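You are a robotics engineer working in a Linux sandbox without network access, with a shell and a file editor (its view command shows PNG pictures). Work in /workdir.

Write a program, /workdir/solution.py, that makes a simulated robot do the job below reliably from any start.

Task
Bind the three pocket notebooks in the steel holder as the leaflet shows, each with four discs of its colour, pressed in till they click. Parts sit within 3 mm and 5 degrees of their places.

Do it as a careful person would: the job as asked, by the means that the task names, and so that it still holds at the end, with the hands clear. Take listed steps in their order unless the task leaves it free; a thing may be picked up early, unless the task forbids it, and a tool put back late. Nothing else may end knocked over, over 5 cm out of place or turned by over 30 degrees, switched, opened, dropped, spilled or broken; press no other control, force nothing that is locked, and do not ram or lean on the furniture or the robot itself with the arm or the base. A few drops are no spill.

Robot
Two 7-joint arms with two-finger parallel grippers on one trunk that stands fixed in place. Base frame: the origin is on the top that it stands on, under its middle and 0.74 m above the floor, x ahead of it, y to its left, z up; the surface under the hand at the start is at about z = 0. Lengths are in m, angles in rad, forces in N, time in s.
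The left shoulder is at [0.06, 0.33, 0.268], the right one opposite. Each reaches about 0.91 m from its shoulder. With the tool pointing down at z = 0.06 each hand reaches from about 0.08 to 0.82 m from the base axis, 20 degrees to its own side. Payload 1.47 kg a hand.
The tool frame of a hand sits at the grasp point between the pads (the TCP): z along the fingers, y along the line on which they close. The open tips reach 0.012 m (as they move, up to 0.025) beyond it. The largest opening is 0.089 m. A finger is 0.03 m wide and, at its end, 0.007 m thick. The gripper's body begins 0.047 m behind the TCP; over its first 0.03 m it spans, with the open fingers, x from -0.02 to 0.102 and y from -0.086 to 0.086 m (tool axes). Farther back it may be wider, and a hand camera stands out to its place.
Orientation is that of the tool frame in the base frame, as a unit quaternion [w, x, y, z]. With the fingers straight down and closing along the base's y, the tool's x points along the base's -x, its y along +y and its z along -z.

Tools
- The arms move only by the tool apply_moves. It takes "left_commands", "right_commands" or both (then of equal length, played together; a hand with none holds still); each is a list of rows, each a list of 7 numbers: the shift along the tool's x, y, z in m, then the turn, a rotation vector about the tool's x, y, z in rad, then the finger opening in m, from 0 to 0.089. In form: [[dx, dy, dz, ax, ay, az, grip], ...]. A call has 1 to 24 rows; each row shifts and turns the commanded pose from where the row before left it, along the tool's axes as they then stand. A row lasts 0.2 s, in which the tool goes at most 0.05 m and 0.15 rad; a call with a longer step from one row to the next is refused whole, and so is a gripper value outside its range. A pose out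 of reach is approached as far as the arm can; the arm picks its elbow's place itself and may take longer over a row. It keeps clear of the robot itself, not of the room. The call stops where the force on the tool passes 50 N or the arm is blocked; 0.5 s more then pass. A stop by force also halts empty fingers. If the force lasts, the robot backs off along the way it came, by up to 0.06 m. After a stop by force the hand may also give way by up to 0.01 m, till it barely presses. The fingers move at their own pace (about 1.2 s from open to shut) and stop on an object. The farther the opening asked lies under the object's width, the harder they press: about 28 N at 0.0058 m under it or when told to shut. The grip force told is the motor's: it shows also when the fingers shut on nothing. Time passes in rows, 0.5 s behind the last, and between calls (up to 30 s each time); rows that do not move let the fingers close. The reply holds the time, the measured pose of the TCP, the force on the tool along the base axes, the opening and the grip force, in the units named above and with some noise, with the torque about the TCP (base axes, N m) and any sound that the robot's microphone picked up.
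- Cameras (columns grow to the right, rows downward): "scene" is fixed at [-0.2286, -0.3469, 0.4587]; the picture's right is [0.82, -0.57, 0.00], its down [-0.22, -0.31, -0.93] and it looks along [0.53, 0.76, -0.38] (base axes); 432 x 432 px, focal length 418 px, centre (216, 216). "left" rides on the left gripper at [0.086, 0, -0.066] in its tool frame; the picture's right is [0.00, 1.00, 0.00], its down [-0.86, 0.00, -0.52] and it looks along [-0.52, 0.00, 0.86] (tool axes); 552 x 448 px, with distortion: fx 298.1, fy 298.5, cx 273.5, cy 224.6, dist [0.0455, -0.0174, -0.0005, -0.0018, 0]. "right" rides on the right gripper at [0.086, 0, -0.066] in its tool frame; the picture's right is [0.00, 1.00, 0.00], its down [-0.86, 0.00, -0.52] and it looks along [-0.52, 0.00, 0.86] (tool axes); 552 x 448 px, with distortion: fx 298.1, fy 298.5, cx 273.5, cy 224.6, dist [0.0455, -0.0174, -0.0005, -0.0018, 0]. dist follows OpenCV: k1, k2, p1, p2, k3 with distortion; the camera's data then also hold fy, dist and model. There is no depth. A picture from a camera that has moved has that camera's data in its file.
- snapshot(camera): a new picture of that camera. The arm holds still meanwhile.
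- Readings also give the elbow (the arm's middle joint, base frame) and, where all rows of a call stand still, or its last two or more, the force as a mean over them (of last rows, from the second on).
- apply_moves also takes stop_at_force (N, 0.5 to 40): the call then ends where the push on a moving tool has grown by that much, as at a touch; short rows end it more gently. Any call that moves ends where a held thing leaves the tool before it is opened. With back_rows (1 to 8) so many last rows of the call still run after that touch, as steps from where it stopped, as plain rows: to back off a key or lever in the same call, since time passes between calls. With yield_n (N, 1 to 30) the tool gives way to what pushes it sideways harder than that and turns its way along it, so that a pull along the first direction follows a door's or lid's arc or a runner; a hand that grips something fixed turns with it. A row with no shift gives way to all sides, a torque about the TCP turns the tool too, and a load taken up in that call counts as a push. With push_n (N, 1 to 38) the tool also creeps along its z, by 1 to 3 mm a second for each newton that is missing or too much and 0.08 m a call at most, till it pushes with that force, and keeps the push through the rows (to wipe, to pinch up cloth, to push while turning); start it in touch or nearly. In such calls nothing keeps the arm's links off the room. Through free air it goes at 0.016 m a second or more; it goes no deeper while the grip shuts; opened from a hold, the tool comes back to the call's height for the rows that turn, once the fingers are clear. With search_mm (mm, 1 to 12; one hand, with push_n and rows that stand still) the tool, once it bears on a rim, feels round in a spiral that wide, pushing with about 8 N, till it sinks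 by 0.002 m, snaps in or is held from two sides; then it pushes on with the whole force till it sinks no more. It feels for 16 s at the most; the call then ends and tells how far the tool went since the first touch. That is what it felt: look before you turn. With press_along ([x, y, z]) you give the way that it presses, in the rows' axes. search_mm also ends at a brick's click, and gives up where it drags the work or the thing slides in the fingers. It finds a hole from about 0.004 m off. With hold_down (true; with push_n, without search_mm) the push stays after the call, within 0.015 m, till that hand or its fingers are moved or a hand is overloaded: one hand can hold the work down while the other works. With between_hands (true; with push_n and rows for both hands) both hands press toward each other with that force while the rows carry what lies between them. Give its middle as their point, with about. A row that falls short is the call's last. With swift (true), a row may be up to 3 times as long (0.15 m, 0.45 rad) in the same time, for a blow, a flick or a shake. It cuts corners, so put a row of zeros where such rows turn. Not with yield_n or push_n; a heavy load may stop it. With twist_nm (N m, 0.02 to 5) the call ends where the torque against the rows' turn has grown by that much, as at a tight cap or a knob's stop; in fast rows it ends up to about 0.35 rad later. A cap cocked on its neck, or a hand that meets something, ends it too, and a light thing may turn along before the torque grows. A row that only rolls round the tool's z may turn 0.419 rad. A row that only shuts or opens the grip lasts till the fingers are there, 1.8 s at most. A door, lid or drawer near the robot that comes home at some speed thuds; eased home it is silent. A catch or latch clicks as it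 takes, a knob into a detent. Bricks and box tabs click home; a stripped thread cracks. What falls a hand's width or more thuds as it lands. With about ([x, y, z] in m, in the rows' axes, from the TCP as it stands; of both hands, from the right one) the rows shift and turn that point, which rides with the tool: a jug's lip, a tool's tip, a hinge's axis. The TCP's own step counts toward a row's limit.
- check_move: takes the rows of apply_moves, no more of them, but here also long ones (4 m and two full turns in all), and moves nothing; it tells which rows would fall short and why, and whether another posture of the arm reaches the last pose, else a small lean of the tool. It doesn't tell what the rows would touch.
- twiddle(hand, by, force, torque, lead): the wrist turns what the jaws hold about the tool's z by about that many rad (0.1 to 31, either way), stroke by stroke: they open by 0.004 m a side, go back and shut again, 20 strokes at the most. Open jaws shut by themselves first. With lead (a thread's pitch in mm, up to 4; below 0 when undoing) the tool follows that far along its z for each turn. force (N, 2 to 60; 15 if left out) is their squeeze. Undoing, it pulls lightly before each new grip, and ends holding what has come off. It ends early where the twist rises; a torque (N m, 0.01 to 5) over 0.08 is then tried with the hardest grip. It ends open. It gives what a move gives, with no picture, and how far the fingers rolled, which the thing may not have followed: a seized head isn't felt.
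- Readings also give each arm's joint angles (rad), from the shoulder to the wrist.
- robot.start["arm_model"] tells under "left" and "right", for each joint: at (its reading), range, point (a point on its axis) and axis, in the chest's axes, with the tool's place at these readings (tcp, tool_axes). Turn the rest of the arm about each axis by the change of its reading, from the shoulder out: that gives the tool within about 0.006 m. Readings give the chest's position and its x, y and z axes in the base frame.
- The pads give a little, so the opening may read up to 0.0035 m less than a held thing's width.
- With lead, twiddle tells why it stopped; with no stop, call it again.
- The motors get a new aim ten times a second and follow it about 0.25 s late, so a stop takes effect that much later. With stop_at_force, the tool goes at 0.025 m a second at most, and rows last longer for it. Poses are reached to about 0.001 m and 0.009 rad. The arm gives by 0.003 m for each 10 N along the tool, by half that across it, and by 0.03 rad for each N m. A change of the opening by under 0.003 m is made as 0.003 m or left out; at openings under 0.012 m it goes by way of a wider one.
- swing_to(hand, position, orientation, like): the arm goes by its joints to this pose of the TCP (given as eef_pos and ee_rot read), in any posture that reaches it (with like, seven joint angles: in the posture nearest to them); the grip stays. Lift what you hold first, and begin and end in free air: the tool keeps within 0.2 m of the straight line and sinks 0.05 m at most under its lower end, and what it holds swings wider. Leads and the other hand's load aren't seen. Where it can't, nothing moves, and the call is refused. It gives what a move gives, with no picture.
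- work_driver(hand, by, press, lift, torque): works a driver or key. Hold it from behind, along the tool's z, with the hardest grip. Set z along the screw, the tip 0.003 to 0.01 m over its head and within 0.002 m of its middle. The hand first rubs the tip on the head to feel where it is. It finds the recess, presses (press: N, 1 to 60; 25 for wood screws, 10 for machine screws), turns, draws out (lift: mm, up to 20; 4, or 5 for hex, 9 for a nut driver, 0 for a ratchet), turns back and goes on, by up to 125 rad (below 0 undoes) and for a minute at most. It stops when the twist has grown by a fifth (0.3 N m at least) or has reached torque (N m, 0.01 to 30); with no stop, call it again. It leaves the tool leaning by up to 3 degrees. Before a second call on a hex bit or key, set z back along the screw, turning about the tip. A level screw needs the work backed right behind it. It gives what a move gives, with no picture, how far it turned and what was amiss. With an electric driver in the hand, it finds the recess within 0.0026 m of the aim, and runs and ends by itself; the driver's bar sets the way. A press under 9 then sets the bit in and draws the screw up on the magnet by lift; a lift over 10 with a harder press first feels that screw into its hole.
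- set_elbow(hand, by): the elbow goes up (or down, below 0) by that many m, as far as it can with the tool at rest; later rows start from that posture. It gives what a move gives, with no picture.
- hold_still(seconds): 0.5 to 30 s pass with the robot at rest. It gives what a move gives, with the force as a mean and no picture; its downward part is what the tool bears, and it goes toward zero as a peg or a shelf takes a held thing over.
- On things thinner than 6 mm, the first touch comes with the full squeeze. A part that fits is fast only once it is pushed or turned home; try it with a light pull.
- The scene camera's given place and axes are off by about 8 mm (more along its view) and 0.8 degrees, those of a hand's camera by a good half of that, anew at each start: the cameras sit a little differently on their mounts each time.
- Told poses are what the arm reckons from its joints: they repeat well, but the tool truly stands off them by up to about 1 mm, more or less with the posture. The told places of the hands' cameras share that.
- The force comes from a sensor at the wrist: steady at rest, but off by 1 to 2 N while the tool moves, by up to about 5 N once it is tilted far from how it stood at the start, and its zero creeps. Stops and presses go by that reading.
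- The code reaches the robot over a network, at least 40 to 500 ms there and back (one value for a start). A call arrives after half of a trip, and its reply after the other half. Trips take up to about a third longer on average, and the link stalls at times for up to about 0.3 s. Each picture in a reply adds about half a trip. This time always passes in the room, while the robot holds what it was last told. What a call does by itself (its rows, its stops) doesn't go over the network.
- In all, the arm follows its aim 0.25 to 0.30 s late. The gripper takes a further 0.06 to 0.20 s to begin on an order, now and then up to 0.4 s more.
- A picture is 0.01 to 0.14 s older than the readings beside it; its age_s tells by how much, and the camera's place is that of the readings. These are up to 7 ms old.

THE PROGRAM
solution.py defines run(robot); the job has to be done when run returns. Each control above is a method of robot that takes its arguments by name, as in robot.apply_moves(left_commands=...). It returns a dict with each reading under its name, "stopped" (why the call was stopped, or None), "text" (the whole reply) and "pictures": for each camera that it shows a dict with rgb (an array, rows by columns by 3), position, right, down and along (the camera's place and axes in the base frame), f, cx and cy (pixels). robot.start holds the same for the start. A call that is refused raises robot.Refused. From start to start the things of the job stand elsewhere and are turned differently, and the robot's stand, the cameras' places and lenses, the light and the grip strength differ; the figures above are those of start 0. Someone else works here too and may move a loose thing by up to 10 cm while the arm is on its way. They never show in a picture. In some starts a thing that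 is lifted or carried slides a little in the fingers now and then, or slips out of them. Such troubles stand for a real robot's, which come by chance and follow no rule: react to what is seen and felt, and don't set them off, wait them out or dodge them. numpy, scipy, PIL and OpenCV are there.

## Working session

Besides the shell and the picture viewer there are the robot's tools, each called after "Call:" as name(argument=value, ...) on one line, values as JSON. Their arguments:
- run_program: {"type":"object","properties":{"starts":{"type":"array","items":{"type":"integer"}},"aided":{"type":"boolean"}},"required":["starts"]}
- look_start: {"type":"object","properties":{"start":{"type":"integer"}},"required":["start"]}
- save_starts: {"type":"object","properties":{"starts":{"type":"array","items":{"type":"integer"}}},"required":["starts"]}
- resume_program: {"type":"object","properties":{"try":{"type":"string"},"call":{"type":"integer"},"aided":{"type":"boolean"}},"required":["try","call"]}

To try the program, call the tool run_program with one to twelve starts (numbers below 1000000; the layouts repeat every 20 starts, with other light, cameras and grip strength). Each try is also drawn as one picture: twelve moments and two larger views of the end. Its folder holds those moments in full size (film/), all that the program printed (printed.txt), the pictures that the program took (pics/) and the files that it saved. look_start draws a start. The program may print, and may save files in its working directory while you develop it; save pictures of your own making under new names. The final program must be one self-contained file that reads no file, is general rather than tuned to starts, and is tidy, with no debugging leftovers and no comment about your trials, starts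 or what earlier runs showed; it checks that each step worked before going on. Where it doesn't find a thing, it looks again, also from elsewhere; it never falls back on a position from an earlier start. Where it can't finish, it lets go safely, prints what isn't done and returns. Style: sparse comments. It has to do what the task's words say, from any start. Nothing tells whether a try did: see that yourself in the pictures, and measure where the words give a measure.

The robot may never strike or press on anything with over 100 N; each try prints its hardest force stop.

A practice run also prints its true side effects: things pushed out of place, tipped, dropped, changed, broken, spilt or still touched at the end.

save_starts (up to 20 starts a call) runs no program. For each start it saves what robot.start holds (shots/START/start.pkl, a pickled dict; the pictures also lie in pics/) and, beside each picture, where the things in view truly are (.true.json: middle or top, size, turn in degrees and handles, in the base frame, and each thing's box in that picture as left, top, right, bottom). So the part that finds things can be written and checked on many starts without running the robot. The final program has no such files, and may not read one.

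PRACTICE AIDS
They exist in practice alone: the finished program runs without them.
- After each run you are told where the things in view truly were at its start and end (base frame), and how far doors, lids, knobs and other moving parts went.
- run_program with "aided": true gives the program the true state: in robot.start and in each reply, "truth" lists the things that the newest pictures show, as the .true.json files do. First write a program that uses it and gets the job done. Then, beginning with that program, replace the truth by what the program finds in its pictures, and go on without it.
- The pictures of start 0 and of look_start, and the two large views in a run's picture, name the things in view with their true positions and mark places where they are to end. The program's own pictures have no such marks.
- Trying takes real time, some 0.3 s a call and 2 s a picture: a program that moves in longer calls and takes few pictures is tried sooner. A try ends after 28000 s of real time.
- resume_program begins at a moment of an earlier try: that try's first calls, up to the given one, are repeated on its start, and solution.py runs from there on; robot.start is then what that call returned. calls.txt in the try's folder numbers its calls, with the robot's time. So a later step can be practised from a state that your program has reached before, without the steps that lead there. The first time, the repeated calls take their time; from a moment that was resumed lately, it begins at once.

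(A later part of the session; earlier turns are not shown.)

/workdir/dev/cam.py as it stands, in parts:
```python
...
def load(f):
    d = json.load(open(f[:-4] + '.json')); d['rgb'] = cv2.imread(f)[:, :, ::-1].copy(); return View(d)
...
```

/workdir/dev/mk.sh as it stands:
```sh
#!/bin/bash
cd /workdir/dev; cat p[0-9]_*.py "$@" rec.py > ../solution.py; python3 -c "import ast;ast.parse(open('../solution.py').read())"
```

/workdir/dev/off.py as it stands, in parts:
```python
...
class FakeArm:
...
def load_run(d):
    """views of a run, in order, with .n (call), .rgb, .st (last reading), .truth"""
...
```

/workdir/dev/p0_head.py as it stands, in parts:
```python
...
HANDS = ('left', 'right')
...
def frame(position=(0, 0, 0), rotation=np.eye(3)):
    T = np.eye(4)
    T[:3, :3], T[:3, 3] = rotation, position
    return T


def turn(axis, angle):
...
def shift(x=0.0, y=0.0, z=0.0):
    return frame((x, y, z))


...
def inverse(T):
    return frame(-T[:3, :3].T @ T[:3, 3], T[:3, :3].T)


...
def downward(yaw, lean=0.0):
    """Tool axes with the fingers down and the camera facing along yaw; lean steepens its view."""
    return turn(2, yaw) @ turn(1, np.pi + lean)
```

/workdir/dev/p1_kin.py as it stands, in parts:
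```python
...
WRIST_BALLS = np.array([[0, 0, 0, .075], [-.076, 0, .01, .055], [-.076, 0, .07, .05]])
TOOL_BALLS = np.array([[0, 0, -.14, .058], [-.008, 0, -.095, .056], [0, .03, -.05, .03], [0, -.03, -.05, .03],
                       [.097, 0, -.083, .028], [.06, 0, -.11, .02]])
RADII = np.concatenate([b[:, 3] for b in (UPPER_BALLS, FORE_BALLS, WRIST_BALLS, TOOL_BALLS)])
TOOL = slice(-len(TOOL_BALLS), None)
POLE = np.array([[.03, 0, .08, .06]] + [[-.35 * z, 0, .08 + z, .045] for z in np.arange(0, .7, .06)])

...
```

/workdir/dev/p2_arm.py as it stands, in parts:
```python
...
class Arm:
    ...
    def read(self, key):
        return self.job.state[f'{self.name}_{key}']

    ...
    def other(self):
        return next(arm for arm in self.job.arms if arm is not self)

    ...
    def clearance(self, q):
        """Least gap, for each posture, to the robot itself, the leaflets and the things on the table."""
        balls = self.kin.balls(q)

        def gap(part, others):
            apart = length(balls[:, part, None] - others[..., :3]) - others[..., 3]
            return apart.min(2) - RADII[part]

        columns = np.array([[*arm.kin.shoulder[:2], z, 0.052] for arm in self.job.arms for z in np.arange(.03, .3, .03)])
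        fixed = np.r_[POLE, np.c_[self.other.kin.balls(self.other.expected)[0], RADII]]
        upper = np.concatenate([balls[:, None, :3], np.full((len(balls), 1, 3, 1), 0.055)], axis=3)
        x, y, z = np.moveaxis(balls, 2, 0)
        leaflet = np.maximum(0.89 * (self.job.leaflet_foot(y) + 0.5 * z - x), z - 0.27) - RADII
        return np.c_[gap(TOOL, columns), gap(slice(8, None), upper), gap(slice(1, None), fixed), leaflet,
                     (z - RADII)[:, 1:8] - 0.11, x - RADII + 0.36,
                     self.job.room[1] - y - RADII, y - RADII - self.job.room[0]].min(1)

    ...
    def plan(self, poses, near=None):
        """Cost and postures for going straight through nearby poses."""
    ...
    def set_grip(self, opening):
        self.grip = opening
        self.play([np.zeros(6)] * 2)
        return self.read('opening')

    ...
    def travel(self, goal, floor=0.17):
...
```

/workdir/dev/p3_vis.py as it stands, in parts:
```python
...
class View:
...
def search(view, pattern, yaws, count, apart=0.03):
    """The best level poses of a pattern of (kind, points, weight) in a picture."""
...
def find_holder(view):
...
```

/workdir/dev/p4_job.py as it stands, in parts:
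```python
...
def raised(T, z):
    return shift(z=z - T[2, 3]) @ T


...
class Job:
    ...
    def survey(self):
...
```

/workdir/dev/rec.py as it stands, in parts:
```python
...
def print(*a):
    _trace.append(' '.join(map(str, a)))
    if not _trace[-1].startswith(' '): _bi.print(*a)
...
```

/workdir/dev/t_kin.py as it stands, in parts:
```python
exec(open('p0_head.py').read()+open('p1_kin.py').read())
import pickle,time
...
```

```bash
cd /workdir; python3 - <<'E'
import pickle,re,numpy as np
out=pickle.load(open('runs/009_start6/probe.pkl','rb'))
for name,a,yaw,lean,z,r0,t,mine in out:
    m=re.search(r'\(row (\d+): (.*?); short by ([\d.]+)',t); mine=np.array(mine)
    bad=np.nonzero(~(mine>0))[0]; rm=r0-0.01*bad[0]+.005 if len(bad) else 0
    if m:
        i=int(m[1])-1; r=r0-.01*i+float(m[3]); print(name,a,round(yaw,1),lean,z,'robot %.3f mine %.3f'%(r,rm),'gap %.3f'%np.interp((r0-r)*100,range(24),mine),m[2][:40])
    else: print(name,a,round(yaw,1),lean,z,t[:30],'mine %.3f'%rm)
E
```

```text
own 0.0 0 0 0.16 robot 0.185 mine 0.175 gap 0.008 the arm would meet the robot's body
own 0.0 0 0 0.08 robot 0.199 mine 0.175 gap 0.023 the arm would meet the robot's body
own 0.0 0 0.4 0.16 robot 0.140 mine 0.135 gap 0.000 the arm would meet the robot's body
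own 0.0 0 0.4 0.08 robot 0.133 mine 0.135 gap -0.003 the arm would meet the robot's body
own 0.0 1.6 0 0.16 robot 0.148 mine 0.115 gap 0.036 the arm would meet the robot's body
own 0.0 1.6 0 0.08 robot 0.160 mine 0.115 gap 0.048 the arm would meet the robot's body
own 0.0 1.6 0.4 0.16 robot 0.146 mine 0.105 gap 0.036 the arm would meet the robot's body
own 0.0 1.6 0.4 0.08 robot 0.166 mine 0.105 gap 0.049 the arm would meet the robot's body
own 0.0 1.6 -0.4 0.16 robot 0.146 mine 0.105 gap 0.036 the arm would meet the robot's body
own 0.0 1.6 -0.4 0.08 robot 0.156 mine 0.105 gap 0.046 the arm would meet the robot's body
own 0.0 3.1 0 0.16 robot 0.128 mine 0.115 gap 0.010 the arm would meet the robot's body
own 0.0 3.1 0 0.08 robot 0.154 mine 0.115 gap 0.038 joint 2, 4 at its end (1 is at the shoul
own 0.0 3.1 -0.4 0.16 robot 0.090 mine 0.085 gap 0.010 the arm would meet the robot's body
own 0.0 3.1 -0.4 0.08 robot 0.088 mine 0.075 gap 0.010 joint 4 at its end (1 is at the shoulder
own -1.0 0 0 0.16 robot 0.185 mine 0.175 gap 0.008 the arm would meet the robot's body
own -1.0 0 0 0.08 robot 0.198 mine 0.175 gap 0.022 the arm would meet the robot's body
own -1.0 0 0.4 0.16 robot 0.139 mine 0.135 gap -0.001 the arm would meet the robot's body
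own -1.0 0 0.4 0.08 robot 0.133 mine 0.135 gap -0.003 the arm would meet the robot's body
own -1.0 1.6 0 0.16 robot 0.148 mine 0.115 gap 0.036 the arm would meet the robot's body
own -1.0 1.6 0 0.08 robot 0.154 mine 0.115 gap 0.042 joint 2, 4 at its end (1 is at the shoul
own -1.0 1.6 0.4 0.16 robot 0.145 mine 0.105 gap 0.035 the arm would meet the robot's body
own -1.0 1.6 0.4 0.08 robot 0.166 mine 0.105 gap 0.056 the arm would meet the robot's body
own -1.0 1.6 -0.4 0.16 robot 0.146 mine 0.105 gap 0.036 the arm would meet the robot's body
own -1.0 1.6 -0.4 0.08 robot 0.146 mine 0.105 gap 0.036 the arm would meet the robot's body
own -1.0 3.1 0 0.16 robot 0.128 mine 0.115 gap 0.010 the arm would meet the robot's body
own -1.0 3.1 0 0.08 robot 0.154 mine 0.115 gap 0.038 joint 2, 4 at its end (1 is at the shoul
own -1.0 3.1 -0.4 0.16 robot 0.090 mine 0.085 gap 0.010 the arm would meet the robot's body
own -1.0 3.1 -0.4 0.08 robot 0.089 mine 0.075 gap 0.011 joint 4 at its end (1 is at the shoulder
other 1.0 0 0 0.16 robot 0.235 mine 0.225 gap 0.007 the arm would meet the other arm
other 1.0 0 0 0.05 robot 0.174 mine 0.175 gap -0.002 the arm would meet the robot's body
other 1.0 0 0.4 0.16 robot 0.195 mine 0.185 gap 0.005 the arm would meet the other arm
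other 1.0 0 0.4 0.05 robot 0.131 mine 0.145 gap -0.006 the arm would meet the robot's body
other 1.0 1.6 0 0.16 robot 0.199 mine 0.165 gap 0.039 the arm would meet the other arm
other 1.0 1.6 0 0.05 robot 0.165 mine 0.155 gap 0.006 the arm would meet the other arm
other 1.0 1.6 0.4 0.16 robot 0.200 mine 0.155 gap 0.045 the arm would meet the other arm
other 1.0 1.6 0.4 0.05 robot 0.151 mine 0.135 gap 0.017 the arm would meet the other arm
other 1.0 1.6 -0.4 0.16 robot 0.158 mine 0.155 gap 0.001 the arm would meet the other arm
other 1.0 1.6 -0.4 0.05 robot 0.152 mine 0.135 gap 0.018 the arm would meet the robot's body
other 1.0 3.1 0 0.16 robot 0.186 mine 0.165 gap 0.017 the arm would meet the other arm
other 1.0 3.1 0 0.05 robot 0.165 mine 0.155 gap 0.006 the arm would meet the other arm
other 1.0 3.1 -0.4 0.16 robot 0.150 mine 0.135 gap 0.019 the arm would meet the other arm
other 1.0 3.1 -0.4 0.05 robot 0.089 mine 0.085 gap 0.006 the arm would meet the other arm
pole -0.7 0 0 0.16 robot 0.095 mine 0.115 gap -0.014 the arm would meet the robot's body
pole -0.7 0 0 0.05 robot 0.121 mine 0.185 gap -0.031 the arm would meet the robot's body
pole -0.7 0 0.4 0.16 every row is in reach mine 0.065
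pole -0.7 0 0.4 0.05 robot 0.074 mine 0.105 gap -0.030 the arm would meet the robot's body
pole -0.7 1.6 0.4 0.16 robot 0.068 mine 0.055 gap 0.009 the arm would meet the robot's body
pole -0.7 1.6 0.4 0.05 robot 0.114 mine 0.145 gap -0.027 the arm would meet the robot's body
pole -0.7 3.1 0 0.16 every row is in reach mine 0.055
pole -0.7 3.1 0 0.05 robot 0.069 mine 0.125 gap -0.039 the arm would meet the robot's body
pole -0.7 3.1 -0.4 0.16 every row is in reach mine 0.000
pole -0.7 3.1 -0.4 0.05 every row is in reach mine 0.095
```

```bash
cd /workdir/dev; python3 - <<'E'
s=open('p1_kin.py').read()
s=s.replace("""TOOL_BALLS = np.array([[0, 0, -.14, .058], [-.008, 0, -.095, .056], [0, .03, -.05, .03], [0, -.03, -.05, .03],
                       [.097, 0, -.083, .028], [.06, 0, -.11, .02]])""","""TOOL_BALLS = np.array([[0, 0, -.14, .064], [-.008, 0, -.095, .064], [0, .06, -.035, .034], [0, -.06, -.035, .034],
                       [.097, 0, -.083, .03], [.06, 0, -.11, .025]])""")
s=s.replace("POLE = np.array([[.03, 0, .08, .06]] + [[-.35 * z, 0, .08 + z, .045] for z in np.arange(0, .7, .06)])","POLE = np.array([[-.35 * z, 0, .08 + z, .05] for z in np.arange(0, .7, .06)])")
open('p1_kin.py','w').write(s)
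s=open('p2_arm.py').read()
s=s.replace("z, 0.052]","z, 0.055]").replace("[0], RADII]]","[0], RADII + 0.012]]")
open('p2_arm.py','w').write(s)
E
cat > t2.py <<'E'
from off import *
import re
log=pickle.load(open('../runs/009_start6/log.pkl','rb'))
class R: start=log[0][2]
job=Job(R); job.state=[r for n,k,r in log if isinstance(r,dict) and 'clock' in r][-1]; job.holder=shift(.287,.075)
arm=job.arms[0]
for name,a,yaw,lean,z,r0,t,mine in pickle.load(open('../runs/009_start6/probe.pkl','rb')):
    if a==-1: continue
    m=re.search(r'\(row (\d+): (.*?); short by ([\d.]+)',t)
    c={'own':arm.kin.shoulder,'other':arm.other.kin.shoulder,'pole':np.zeros(3)}[name]
    r=r0-.01*(int(m[1])-1)+float(m[3]) if m else 0
    def at(r): return arm.plan([frame([*(c+r*turn(2,a)@X)[:2],z],downward(a+yaw,lean))])
    rm=[x for x in np.arange(r0,.03,-.003) if at(x)[1] is None]
    cost,q=at(r)
    print(name,round(yaw,1),lean,z,'robot %.3f mine %.3f'%(r,rm[0] if rm else 0),(round(cost,1),q[0].round(1),arm.clearance(q).round(3)) if q is not None else '', m and m[2][-12:])
E
python3 t2.py
```

```text
own 0 0 0.16 robot 0.185 mine 0.179 (np.float64(1.9), array([-0.5, -1.2,  0.4,  3. ,  0.4,  1.3,  2.7]), array([0.003])) robot's body
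own 0 0 0.08 robot 0.199 mine 0.179 (np.float64(1.8), array([-1.4, -0.4,  1.1,  2.7, -2.6, -0.7, -0.8]), array([0.018])) robot's body
own 0 0.4 0.16 robot 0.140 mine 0.140  robot's body
own 0 0.4 0.08 robot 0.133 mine 0.140  robot's body
own 1.6 0 0.16 robot 0.148 mine 0.146 (np.float64(2.7), array([-0.2, -1.4,  0.2,  3.1,  0.2,  1.5, -1.8]), array([0.])) robot's body
own 1.6 0 0.08 robot 0.160 mine 0.146 (np.float64(2.2), array([-1.2, -0.5,  0.9,  2.9, -2.5, -0.7,  0.7]), array([0.011])) robot's body
own 1.6 0.4 0.16 robot 0.146 mine 0.146  robot's body
own 1.6 0.4 0.08 robot 0.166 mine 0.152 (np.float64(2.7), array([-1. , -1. ,  0.7,  3.1,  0.9,  1.3, -2.6]), array([0.009])) robot's body
own 1.6 -0.4 0.16 robot 0.146 mine 0.146  robot's body
own 1.6 -0.4 0.08 robot 0.156 mine 0.146 (np.float64(2.3), array([ 1.3, -0.1, -0.6,  2.8,  2.6, -0.7,  2.7]), array([0.008])) robot's body
own 3.1 0 0.16 robot 0.128 mine 0.125 (np.float64(3.1), array([-0.6, -1.7,  0.5,  3.1,  0.5,  1.7, -0.6]), array([0.002])) robot's body
own 3.1 0 0.08 robot 0.154 mine 0.125 (np.float64(1.4), array([-1.2, -0.5,  0.9,  2.9, -2.5, -0.7,  2.3]), array([0.027])) he shoulder)
own 3.1 -0.4 0.16 robot 0.090 mine 0.086 (np.float64(1.9), array([ 0. , -1.1,  0. ,  3. ,  0. ,  1.6,  0. ]), array([0.001])) robot's body
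own 3.1 -0.4 0.08 robot 0.088 mine 0.260  he shoulder)
other 0 0 0.16 robot 0.235 mine 0.240  he other arm
other 0 0 0.05 robot 0.174 mine 0.180  robot's body
other 0 0.4 0.16 robot 0.195 mine 0.201  he other arm
other 0 0.4 0.05 robot 0.131 mine 0.159  robot's body
other 1.6 0 0.16 robot 0.199 mine 0.192 (np.float64(1.3), array([1.4, 0.2, 0. , 2. , 0. , 0.9, 0.8]), array([0.006])) he other arm
other 1.6 0 0.05 robot 0.165 mine 0.168  he other arm
other 1.6 0.4 0.16 robot 0.200 mine 0.189 (np.float64(1.0), array([ 1.2,  0.1,  0.2,  2.3, -0.6,  0.6,  1.3]), array([0.009])) he other arm
other 1.6 0.4 0.05 robot 0.151 mine 0.147 (np.float64(1.7), array([ 1.4,  0.4,  0.1,  2.1, -0.8,  0.5,  1.6]), array([0.003])) he other arm
other 1.6 -0.4 0.16 robot 0.158 mine 0.189  he other arm
other 1.6 -0.4 0.05 robot 0.152 mine 0.147 (np.float64(1.6), array([1.3, 0.7, 0.1, 1.6, 0.2, 1.2, 0.6]), array([0.003])) robot's body
other 3.1 0 0.16 robot 0.186 mine 0.186  he other arm
other 3.1 0 0.05 robot 0.165 mine 0.168  he other arm
other 3.1 -0.4 0.16 robot 0.150 mine 0.150  he other arm
other 3.1 -0.4 0.05 robot 0.089 mine 0.102  he other arm
pole 0 0 0.16 robot 0.095 mine 0.124  robot's body
pole 0 0 0.05 robot 0.121 mine 0.157  robot's body
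pole 0 0.4 0.16 robot 0.000 mine 0.076  None
pole 0 0.4 0.05 robot 0.074 mine 0.115  robot's body
pole 1.6 0.4 0.16 robot 0.068 mine 0.103  robot's body
pole 1.6 0.4 0.05 robot 0.114 mine 0.142  robot's body
pole 3.1 0 0.16 robot 0.000 mine 0.070  None
pole 3.1 0 0.05 robot 0.069 mine 0.103  robot's body
pole 3.1 -0.4 0.16 robot 0.000 mine 0.034  None
pole 3.1 -0.4 0.05 robot 0.000 mine 0.067  None
```

```bash
cd /workdir/dev; ls ../runs; ls ../shots/3/pics; cat > lay.py <<'E'
from off import *
L={}
for s in range(20):
    things={}
    for f in glob.glob(f'../shots/{s}/pics/*.true.json')+glob.glob(f'../shots/{s}/*.true.json'):
        d=json.load(open(f))
        for t in (d if isinstance(d,list) else d.get('things',[])):
            if 'centre' in t: things[(t['name'],tuple(t['centre']))]=t
    for d in glob.glob(f'../runs/00[56]_start{s}'):
        for n,k,r in pickle.load(open(d+'/log.pkl','rb')):
            if isinstance(r,dict):
                for t in r.get('truth') or []:
                    if 'centre' in t: things[(t['name'],tuple(t['centre']))]=t
    st=pickle.load(open(f'../shots/{s}/start.pkl','rb')); best=(None,0)
    vs=[]
    for h in HANDS:
        a=FakeArm(h); a.st=st; p=st['pictures'][h]
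        a.mounts.append(inverse(a.pose)@frame(p['position'],np.array([p['right'],p['down'],p['along']]).T)); vs.append(View(p,a))
    for d in glob.glob(f'../runs/00[56]_start{s}'): vs+=load_run(d)[0][:4]
    for v in vs:
        if best[1]<.7: best=max(best,find_holder(v),key=lambda f:f[1])
    g=lambda n:[(t['centre'][:2],t['yaw']) for (m,_),t in things.items() if m==n]
    L[s]=dict(holder=best[0][:2,3] if best[1]>.4 else None,books=g('pocket notebook'),tray=g('disc rack'),leaflet=g('leaflet'))
    print(s,best[0] is not None and best[0][:2,3].round(3),round(best[1],2),L[s]['books'],L[s]['tray'],L[s]['leaflet'][:1])
pickle.dump(L,open('layouts.pkl','wb'))
E
python3 lay.py
```

```text
002_start1
003_start6
004_start6
005_start0
005_start19
006_start1
006_start10
006_start11
006_start12
006_start13
006_start14
006_start16
006_start17
006_start2
006_start4
006_start7
006_start9
007_start6
008_start6
009_start6
000_left.json
000_left.png
000_left.true.json
000_right.json
000_right.png
000_right.true.json
000_scene.json
000_scene.png
000_scene.true.json
0 [0.239 0.33 ] 0.7 [([0.279, 0.591], -68.0), ([0.219, 0.567], -68.0), ([0.159, 0.543], -68.0)] [] [([0.518, 0.412], -89.0)]
1 [0.332 0.371] 0.72 [([0.335, 0.575], -62.0), ([0.393, 0.606], -62.0), ([0.278, 0.545], -62.0)] [] []
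2 [0.334 0.324] 0.91 [([0.271, 0.533], -72.0), ([0.333, 0.553], -72.0), ([0.209, 0.513], -72.0)] [] [([0.606, 0.257], -106.0)]
3 [0.284 0.074] 0.45 [([0.333, 0.293], -81.0), ([0.397, 0.303], -81.0), ([0.269, 0.282], -81.0)] [] [([0.577, 0.016], -94.0)]
4 [ 0.287 -0.028] 0.9 [([0.306, 0.195], -83.0), ([0.371, 0.203], -83.0), ([0.242, 0.188], -83.0)] [] [([0.543, -0.15], -79.0)]
5 [0.288 0.075] 0.59 [([0.295, 0.265], -74.0), ([0.357, 0.283], -74.0), ([0.232, 0.247], -74.0)] [] []
6 [0.516 0.057] 0.18 [([0.322, 0.265], -84.0), ([0.387, 0.272], -84.0), ([0.258, 0.259], -84.0)] [] [([0.571, 0.125], -89.0)]
7 [0.341 0.331] 0.83 [([0.368, 0.549], -83.0), ([0.432, 0.557], -83.0), ([0.303, 0.541], -83.0)] [] [([0.577, 0.213], -84.0)]
8 [0.335 0.268] 0.55 [([0.333, 0.469], -103.0), ([0.396, 0.455], -103.0), ([0.269, 0.484], -103.0)] [([0.287, 0.053], -83.0)] []
9 [0.288 0.367] 0.88 [([0.165, 0.58], -86.0), ([0.229, 0.584], -86.0), ([0.1, 0.576], -86.0)] [] [([0.55, 0.282], -95.0)]
10 [0.342 0.278] 0.79 [([0.365, 0.471], -65.0), ([0.424, 0.498], -65.0), ([0.306, 0.443], -65.0)] [] [([0.626, 0.327], -83.0)]
11 [0.335 0.32 ] 0.85 [([0.32, 0.543], -120.0), ([0.376, 0.511], -120.0), ([0.264, 0.576], -120.0)] [] [([0.569, 0.362], -97.0)]
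12 [0.289 0.279] 0.87 [([0.216, 0.457], -81.0), ([0.281, 0.467], -81.0), ([0.152, 0.447], -81.0)] [] [([0.566, 0.351], -94.0)]
13 [0.342 0.325] 0.83 [([0.32, 0.541], -72.0), ([0.382, 0.561], -72.0), ([0.258, 0.522], -72.0)] [] [([0.604, 0.457], -83.0)]
14 [0.286 0.327] 0.83 [([0.302, 0.514], -102.0), ([0.366, 0.5], -102.0), ([0.239, 0.528], -102.0)] [] [([0.537, 0.208], -94.0)]
15 [0.287 0.075] 0.43 [([0.29, 0.246], -87.0), ([0.354, 0.249], -87.0), ([0.225, 0.243], -87.0)] [] [([0.581, 0.146], -100.0)]
16 [0.331 0.277] 0.88 [([0.323, 0.52], -72.0), ([0.199, 0.48], -72.0), ([0.261, 0.5], -72.0)] [([0.325, 0.044], -76.0)] [([0.584, 0.31], -103.0)]
17 [ 0.456 -0.015] 0.24 [([0.165, 0.132], -63.0), ([0.223, 0.161], -63.0), ([0.107, 0.102], -63.0)] [] [([0.532, 0.039], -94.0)]
18 [0.487 0.067] 0.12 [([0.237, 0.292], -115.0), ([0.296, 0.265], -115.0), ([0.178, 0.32], -115.0)] [] [([0.555, -0.022], -75.0)]
19 [0.288 0.326] 0.66 [([0.19, 0.482], -64.0), ([0.248, 0.511], -64.0), ([0.131, 0.453], -64.0)] [] [([0.556, 0.261], -77.0)]
```

```bash
cd /workdir/dev; cat > x_probe.py <<'E'

def run(robot):
    job = Job(robot); job.survey()
    arm = job.arms[0]
    for yaw, lean in ((np.pi / 2, 0), (np.pi / 2, 0.8)):
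        T = frame([0.3, 0.33, 0.2], downward(yaw, lean))
        arm.travel(arm.plan([T])[1][0], 0.19)
        for g in (0.089, 0.034, 0.024, 0.011):
            arm.set_grip(g)
            for z, y in ((0.16, 0), (0.075, 0), (0.16, -0.04), (0.075, -0.04)):
                A = shift(y=y) @ raised(T, z); rows = [np.r_[(inverse(arm.aim) @ A)[:3, 3], 0, 0, 0]] + [np.r_[-0.01 * X @ T[:3, :3], 0, 0, 0]] * 23
                r = robot.check_move(left_commands=[[*map(float, x), g] for x in rows])
                import re
                m = re.search(r'\(row (\d+): (.*?); short by ([\d.]+)', r['text'])
                print(lean, g, z, y, m and (round(0.24 - .01 * (int(m[1]) - 1) + float(m[3]), 3), m[2][:24]))
E
./mk.sh x_probe.py
```

```text
(no output)
```

Call:
run_program(starts=[6], aided=true)

```text
start 6: the program ran to its end; ended at 51 s after 57 calls; force stops 0; side effects: none; picture: runs/010_start6/film.png
truly, at the start (base frame, m): pocket notebook middle [0.322, 0.265, 0.049], turned -84.0 degrees; pocket notebook middle [0.387, 0.272, 0.049], turned -84.0 degrees; pocket notebook middle [0.258, 0.259, 0.049], turned -84.0 degrees; binding disc middle [0.124, -0.128, 0.026], turned -59.0 degrees; binding disc middle [0.183, -0.226, 0.026], turned -59.0 degrees; binding disc middle [0.216, -0.161, 0.026], turned -59.0 degrees; binding disc middle [0.249, -0.096, 0.026], turned -59.0 degrees; binding disc middle [0.163, -0.193, 0.026], turned -59.0 degrees; binding disc middle [0.177, -0.096, 0.026], turned -59.0 degrees; binding disc middle [0.236, -0.194, 0.026], turned -59.0 degrees; binding disc middle [0.23, -0.064, 0.026], turned -59.0 degrees; binding disc middle [0.143, -0.161, 0.026], turned -59.0 degrees; binding disc middle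 [0.196, -0.129, 0.026], turned -59.0 degrees; binding disc middle [0.269, -0.129, 0.026], turned -59.0 degrees; binding disc middle [0.289, -0.161, 0.026], turned -59.0 degrees; leaflet middle [0.571, 0.125, 0.133], turned -89.0 degrees
truly, at the end (base frame, m): pocket notebook middle [0.322, 0.265, 0.049], turned -84.0 degrees; pocket notebook middle [0.387, 0.272, 0.049], turned -84.0 degrees; pocket notebook middle [0.258, 0.259, 0.049], turned -84.0 degrees; binding disc middle [0.124, -0.128, 0.026], turned -59.0 degrees; binding disc middle [0.183, -0.226, 0.026], turned -59.0 degrees; binding disc middle [0.216, -0.161, 0.026], turned -59.0 degrees; binding disc middle [0.249, -0.096, 0.026], turned -59.0 degrees; binding disc middle [0.163, -0.193, 0.026], turned -59.0 degrees; binding disc middle [0.177, -0.096, 0.026], turned -59.0 degrees; binding disc middle [0.236, -0.194, 0.026], turned -59.0 degrees; binding disc middle [0.23, -0.064, 0.026], turned -59.0 degrees; binding disc middle [0.143, -0.161, 0.026], turned -59.0 degrees; binding disc middle [0.196, -0.129, 0.026], turned -59.0 degrees; binding disc middle [0.269, -0.129, 0.026], turned -59.0 degrees; binding disc middle [0.289, -0.161, 0.026], turned -59.0 degrees; notebook rack middle [0.322, 0.265, 0.013], turned -84.0 degrees
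0 0.089 0.16 0 (0.148, 'the arm would meet the r')
0 0.089 0.075 0 (0.16, 'joint 4 at its end (1 is')
0 0.089 0.16 -0.04 (0.136, 'the arm would meet the r')
0 0.089 0.075 -0.04 (0.151, 'joint 2, 4 at its end (1')
0 0.034 0.16 0 (0.136, 'the arm would meet the r')
0 0.034 0.075 0 (0.157, 'joint 2, 4 at its end (1')
0 0.034 0.16 -0.04 (0.126, 'the arm would meet the r')
0 0.034 0.075 -0.04 (0.151, 'joint 2, 4 at its end (1')
0 0.024 0.16 0 (0.134, 'the arm would meet the r')
0 0.024 0.075 0 (0.157, 'joint 2, 4 at its end (1')
0 0.024 0.16 -0.04 (0.122, 'the arm would meet the r')
0 0.024 0.075 -0.04 (0.151, 'joint 2, 4 at its end (1')
0 0.011 0.16 0 (0.128, 'the arm would meet the r')
0 0.011 0.075 0 (0.157, 'joint 2, 4 at its end (1')
0 0.011 0.16 -0.04 (0.118, 'the arm would meet the r')
0 0.011 0.075 -0.04 (0.151, 'joint 2, 4 at its end (1')
0.8 0.089 0.16 0 (0.14, 'the arm would meet the r')
0.8 0.089 0.075 0 (0.146, 'the arm would meet the r')
0.8 0.089 0.16 -0.04 (0.153, 'the arm would meet the r')
0.8 0.089 0.075 -0.04 (0.16, 'the arm would meet the r')
0.8 0.034 0.16 0 (0.13, 'the arm would meet the r')
0.8 0.034 0.075 0 (0.136, 'the arm would meet the r')
0.8 0.034 0.16 -0.04 (0.134, 'the arm would meet the r')
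0.8 0.034 0.075 -0.04 (0.151, 'the arm would meet the r')
0.8 0.024 0.16 0 (0.126, 'the arm would meet the r')
0.8 0.024 0.075 0 (0.133, 'the arm would meet the r')
0.8 0.024 0.16 -0.04 (0.129, 'the arm would meet the r')
0.8 0.024 0.075 -0.04 (0.138, 'the arm would meet the r')
0.8 0.011 0.16 0 (0.12, 'the arm would meet the r')
0.8 0.011 0.075 0 (0.128, 'the arm would meet the r')
0.8 0.011 0.16 -0.04 (0.125, 'the arm would meet the r')
0.8 0.011 0.075 -0.04 (0.138, 'the arm would meet the r')
```

```bash
cd /workdir
python3 - <<'E'
import pickle,glob,collections
keys=collections.Counter(); ex={}
for f in glob.glob('runs/*/log.pkl'):
    log=pickle.load(open(f,'rb'))
    for i,(n,k,r) in enumerate(log):
        if isinstance(r,dict):
            for a in r:
                b=''.join(c for c in a if not c.isdigit()); keys[b]+=1; ex.setdefault(b,(f,i,str(r[a])[:260]))
for k,c in keys.items():
    if c<150: print(k,c,ex[k])
E
```

```text
arm_model 18 ('runs/006_start11/log.pkl', 0, "{'left': {'at': [-0.89518, -0.40561, 0.26075, 2.10731, 0.10263, 1.42855, 2.47296], 'range': [[-3.05433, 3.05433], [-2.02458, 2.05949], [-3.05433, 3.05433], [-0.05236, 3.15905], [-3.05433, 3.05433], [-1.65806, 3.10669], [-3.05433, 3.05433]], 'point': [[0.06, 0.")
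right joints allow a turn about the tool's z of 83 ('runs/006_start11/log.pkl', 2, '[5.76, -0.349]')
taken 146 ('runs/006_start11/log.pkl', 3, '')
stopped in row  (right hand) 6 ('runs/008_start6/log.pkl', 34, "the force on the tool changed by as much as was asked; the commanded pose now lies on the row's line, as far along as the tool got")
stopped in row  (left hand) 17 ('runs/008_start6/log.pkl', 90, "the force on the tool changed by as much as was asked; the commanded pose now lies on the row's line, as far along as the tool got")
heard 10 ('runs/008_start6/log.pkl', 91, 'snap')
left hand would fall short 80 ('runs/010_start6/log.pkl', 18, "row 11, 12, 13, 14, 15, 16, 17, 18, 19, 20, 21, 22, 23, 24 (row 11: the arm would meet the robot's body; short by 0.008 m and 0.0 rad; no clear posture reaches the last pose from here)")
head pan, tilt 1 ('runs/006_start17/log.pkl', 0, '[-0.073, 1.185]')
every row is in reach 4 ('runs/009_start6/log.pkl', 83, '')
```

```bash
cd /workdir; python3 - <<'E'
import pickle,numpy as np
for s in range(20):
    st=pickle.load(open(f'shots/{s}/start.pkl','rb'))
    print(s,st['chest position'],st.get('head pan, tilt'),{c:np.round(p['position'],2).tolist() for c,p in st['pictures'].items() if c not in('left','right')},st['left_eef_pos'],st['right_eef_pos'])
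E
```

```text
0 [-0.0, -0.0002, 0.268] None {'scene': [-0.23, -0.35, 0.46]} [0.3737, 0.5205, 0.3448] [0.3884, 0.0472, 0.3526]
1 [0.0001, 0.0, 0.2679] None {'scene': [0.1, 0.87, 0.77]} [0.4104, 0.4918, 0.3163] [0.3883, 0.0507, 0.2831]
2 [0.0001, 0.0001, 0.268] None {'scene': [-0.2, -0.27, 0.48]} [0.2703, 0.4096, 0.3052] [0.4546, 0.0859, 0.3017]
3 [-0.0, -0.0001, 0.268] None {'scene': [-0.41, -0.44, 0.31]} [0.4369, 0.1518, 0.2701] [0.3596, -0.1556, 0.3243]
4 [0.0001, -0.0001, 0.2679] None {'scene': [-0.09, -1.58, 0.6]} [0.4621, 0.019, 0.2512] [0.4082, -0.3632, 0.3193]
5 [0.0, 0.0, 0.2681] None {'scene': [-0.09, -0.06, 1.0]} [0.3613, 0.1512, 0.3217] [0.4132, -0.2084, 0.305]
6 [0.0, -0.0001, 0.2679] None {'scene': [-0.02, -0.02, 1.01]} [0.4416, 0.1396, 0.2869] [0.4038, -0.2248, 0.3194]
7 [0.0001, -0.0, 0.268] None {'scene': [-0.25, -0.33, 0.47]} [0.4087, 0.4344, 0.2992] [0.4597, 0.0536, 0.2622]
8 [0.0001, 0.0, 0.2681] None {'scene': [0.24, -0.53, 0.34]} [0.37, 0.5391, 0.3294] [0.386, 0.0663, 0.3201]
9 [0.0001, -0.0, 0.2679] None {'scene': [-1.02, -0.67, 0.66]} [0.3508, 0.4067, 0.3449] [0.4979, 0.0266, 0.2575]
10 [0.0001, -0.0, 0.2679] None {'scene': [0.23, -0.52, 0.35]} [0.3818, 0.3733, 0.2984] [0.4625, -0.0028, 0.2784]
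11 [0.0001, 0.0001, 0.2679] None {'scene': [-0.19, -0.34, 0.36]} [0.366, 0.5259, 0.3381] [0.3865, 0.0633, 0.3412]
12 [-0.0, 0.0, 0.2682] None {'scene': [-0.7, -0.5, 0.56]} [0.389, 0.4341, 0.3297] [0.4625, 0.0136, 0.2888]
13 [-0.0, -0.0001, 0.2679] None {'scene': [0.18, -0.46, 0.5]} [0.3623, 0.5415, 0.3404] [0.4627, 0.0012, 0.3517]
14 [0.0001, -0.0, 0.268] None {'scene': [-0.22, -0.34, 0.43]} [0.3898, 0.5086, 0.3512] [0.4623, 0.016, 0.2956]
15 [-0.0001, -0.0, 0.2682] None {'scene': [-0.05, -0.01, 0.97]} [0.4507, 0.1055, 0.2768] [0.3337, -0.206, 0.3543]
16 [-0.0002, 0.0, 0.268] None {'scene': [-0.7, -0.35, 0.47]} [0.4106, 0.419, 0.359] [0.3879, 0.0537, 0.3201]
17 [-0.0001, -0.0001, 0.2679] [-0.073, 1.185] {'scene': [-0.1, -0.0, 0.77]} [0.4615, -0.0305, 0.3132] [0.4001, -0.4696, 0.2699]
18 [0.0001, -0.0, 0.2679] None {'scene': [0.25, -1.11, 0.53]} [0.4438, 0.1335, 0.268] [0.393, -0.2433, 0.3355]
19 [-0.0, -0.0002, 0.268] None {'scene': [0.11, -0.51, 0.42]} [0.3808, 0.4866, 0.3202] [0.4625, 0.0108, 0.3374]
```

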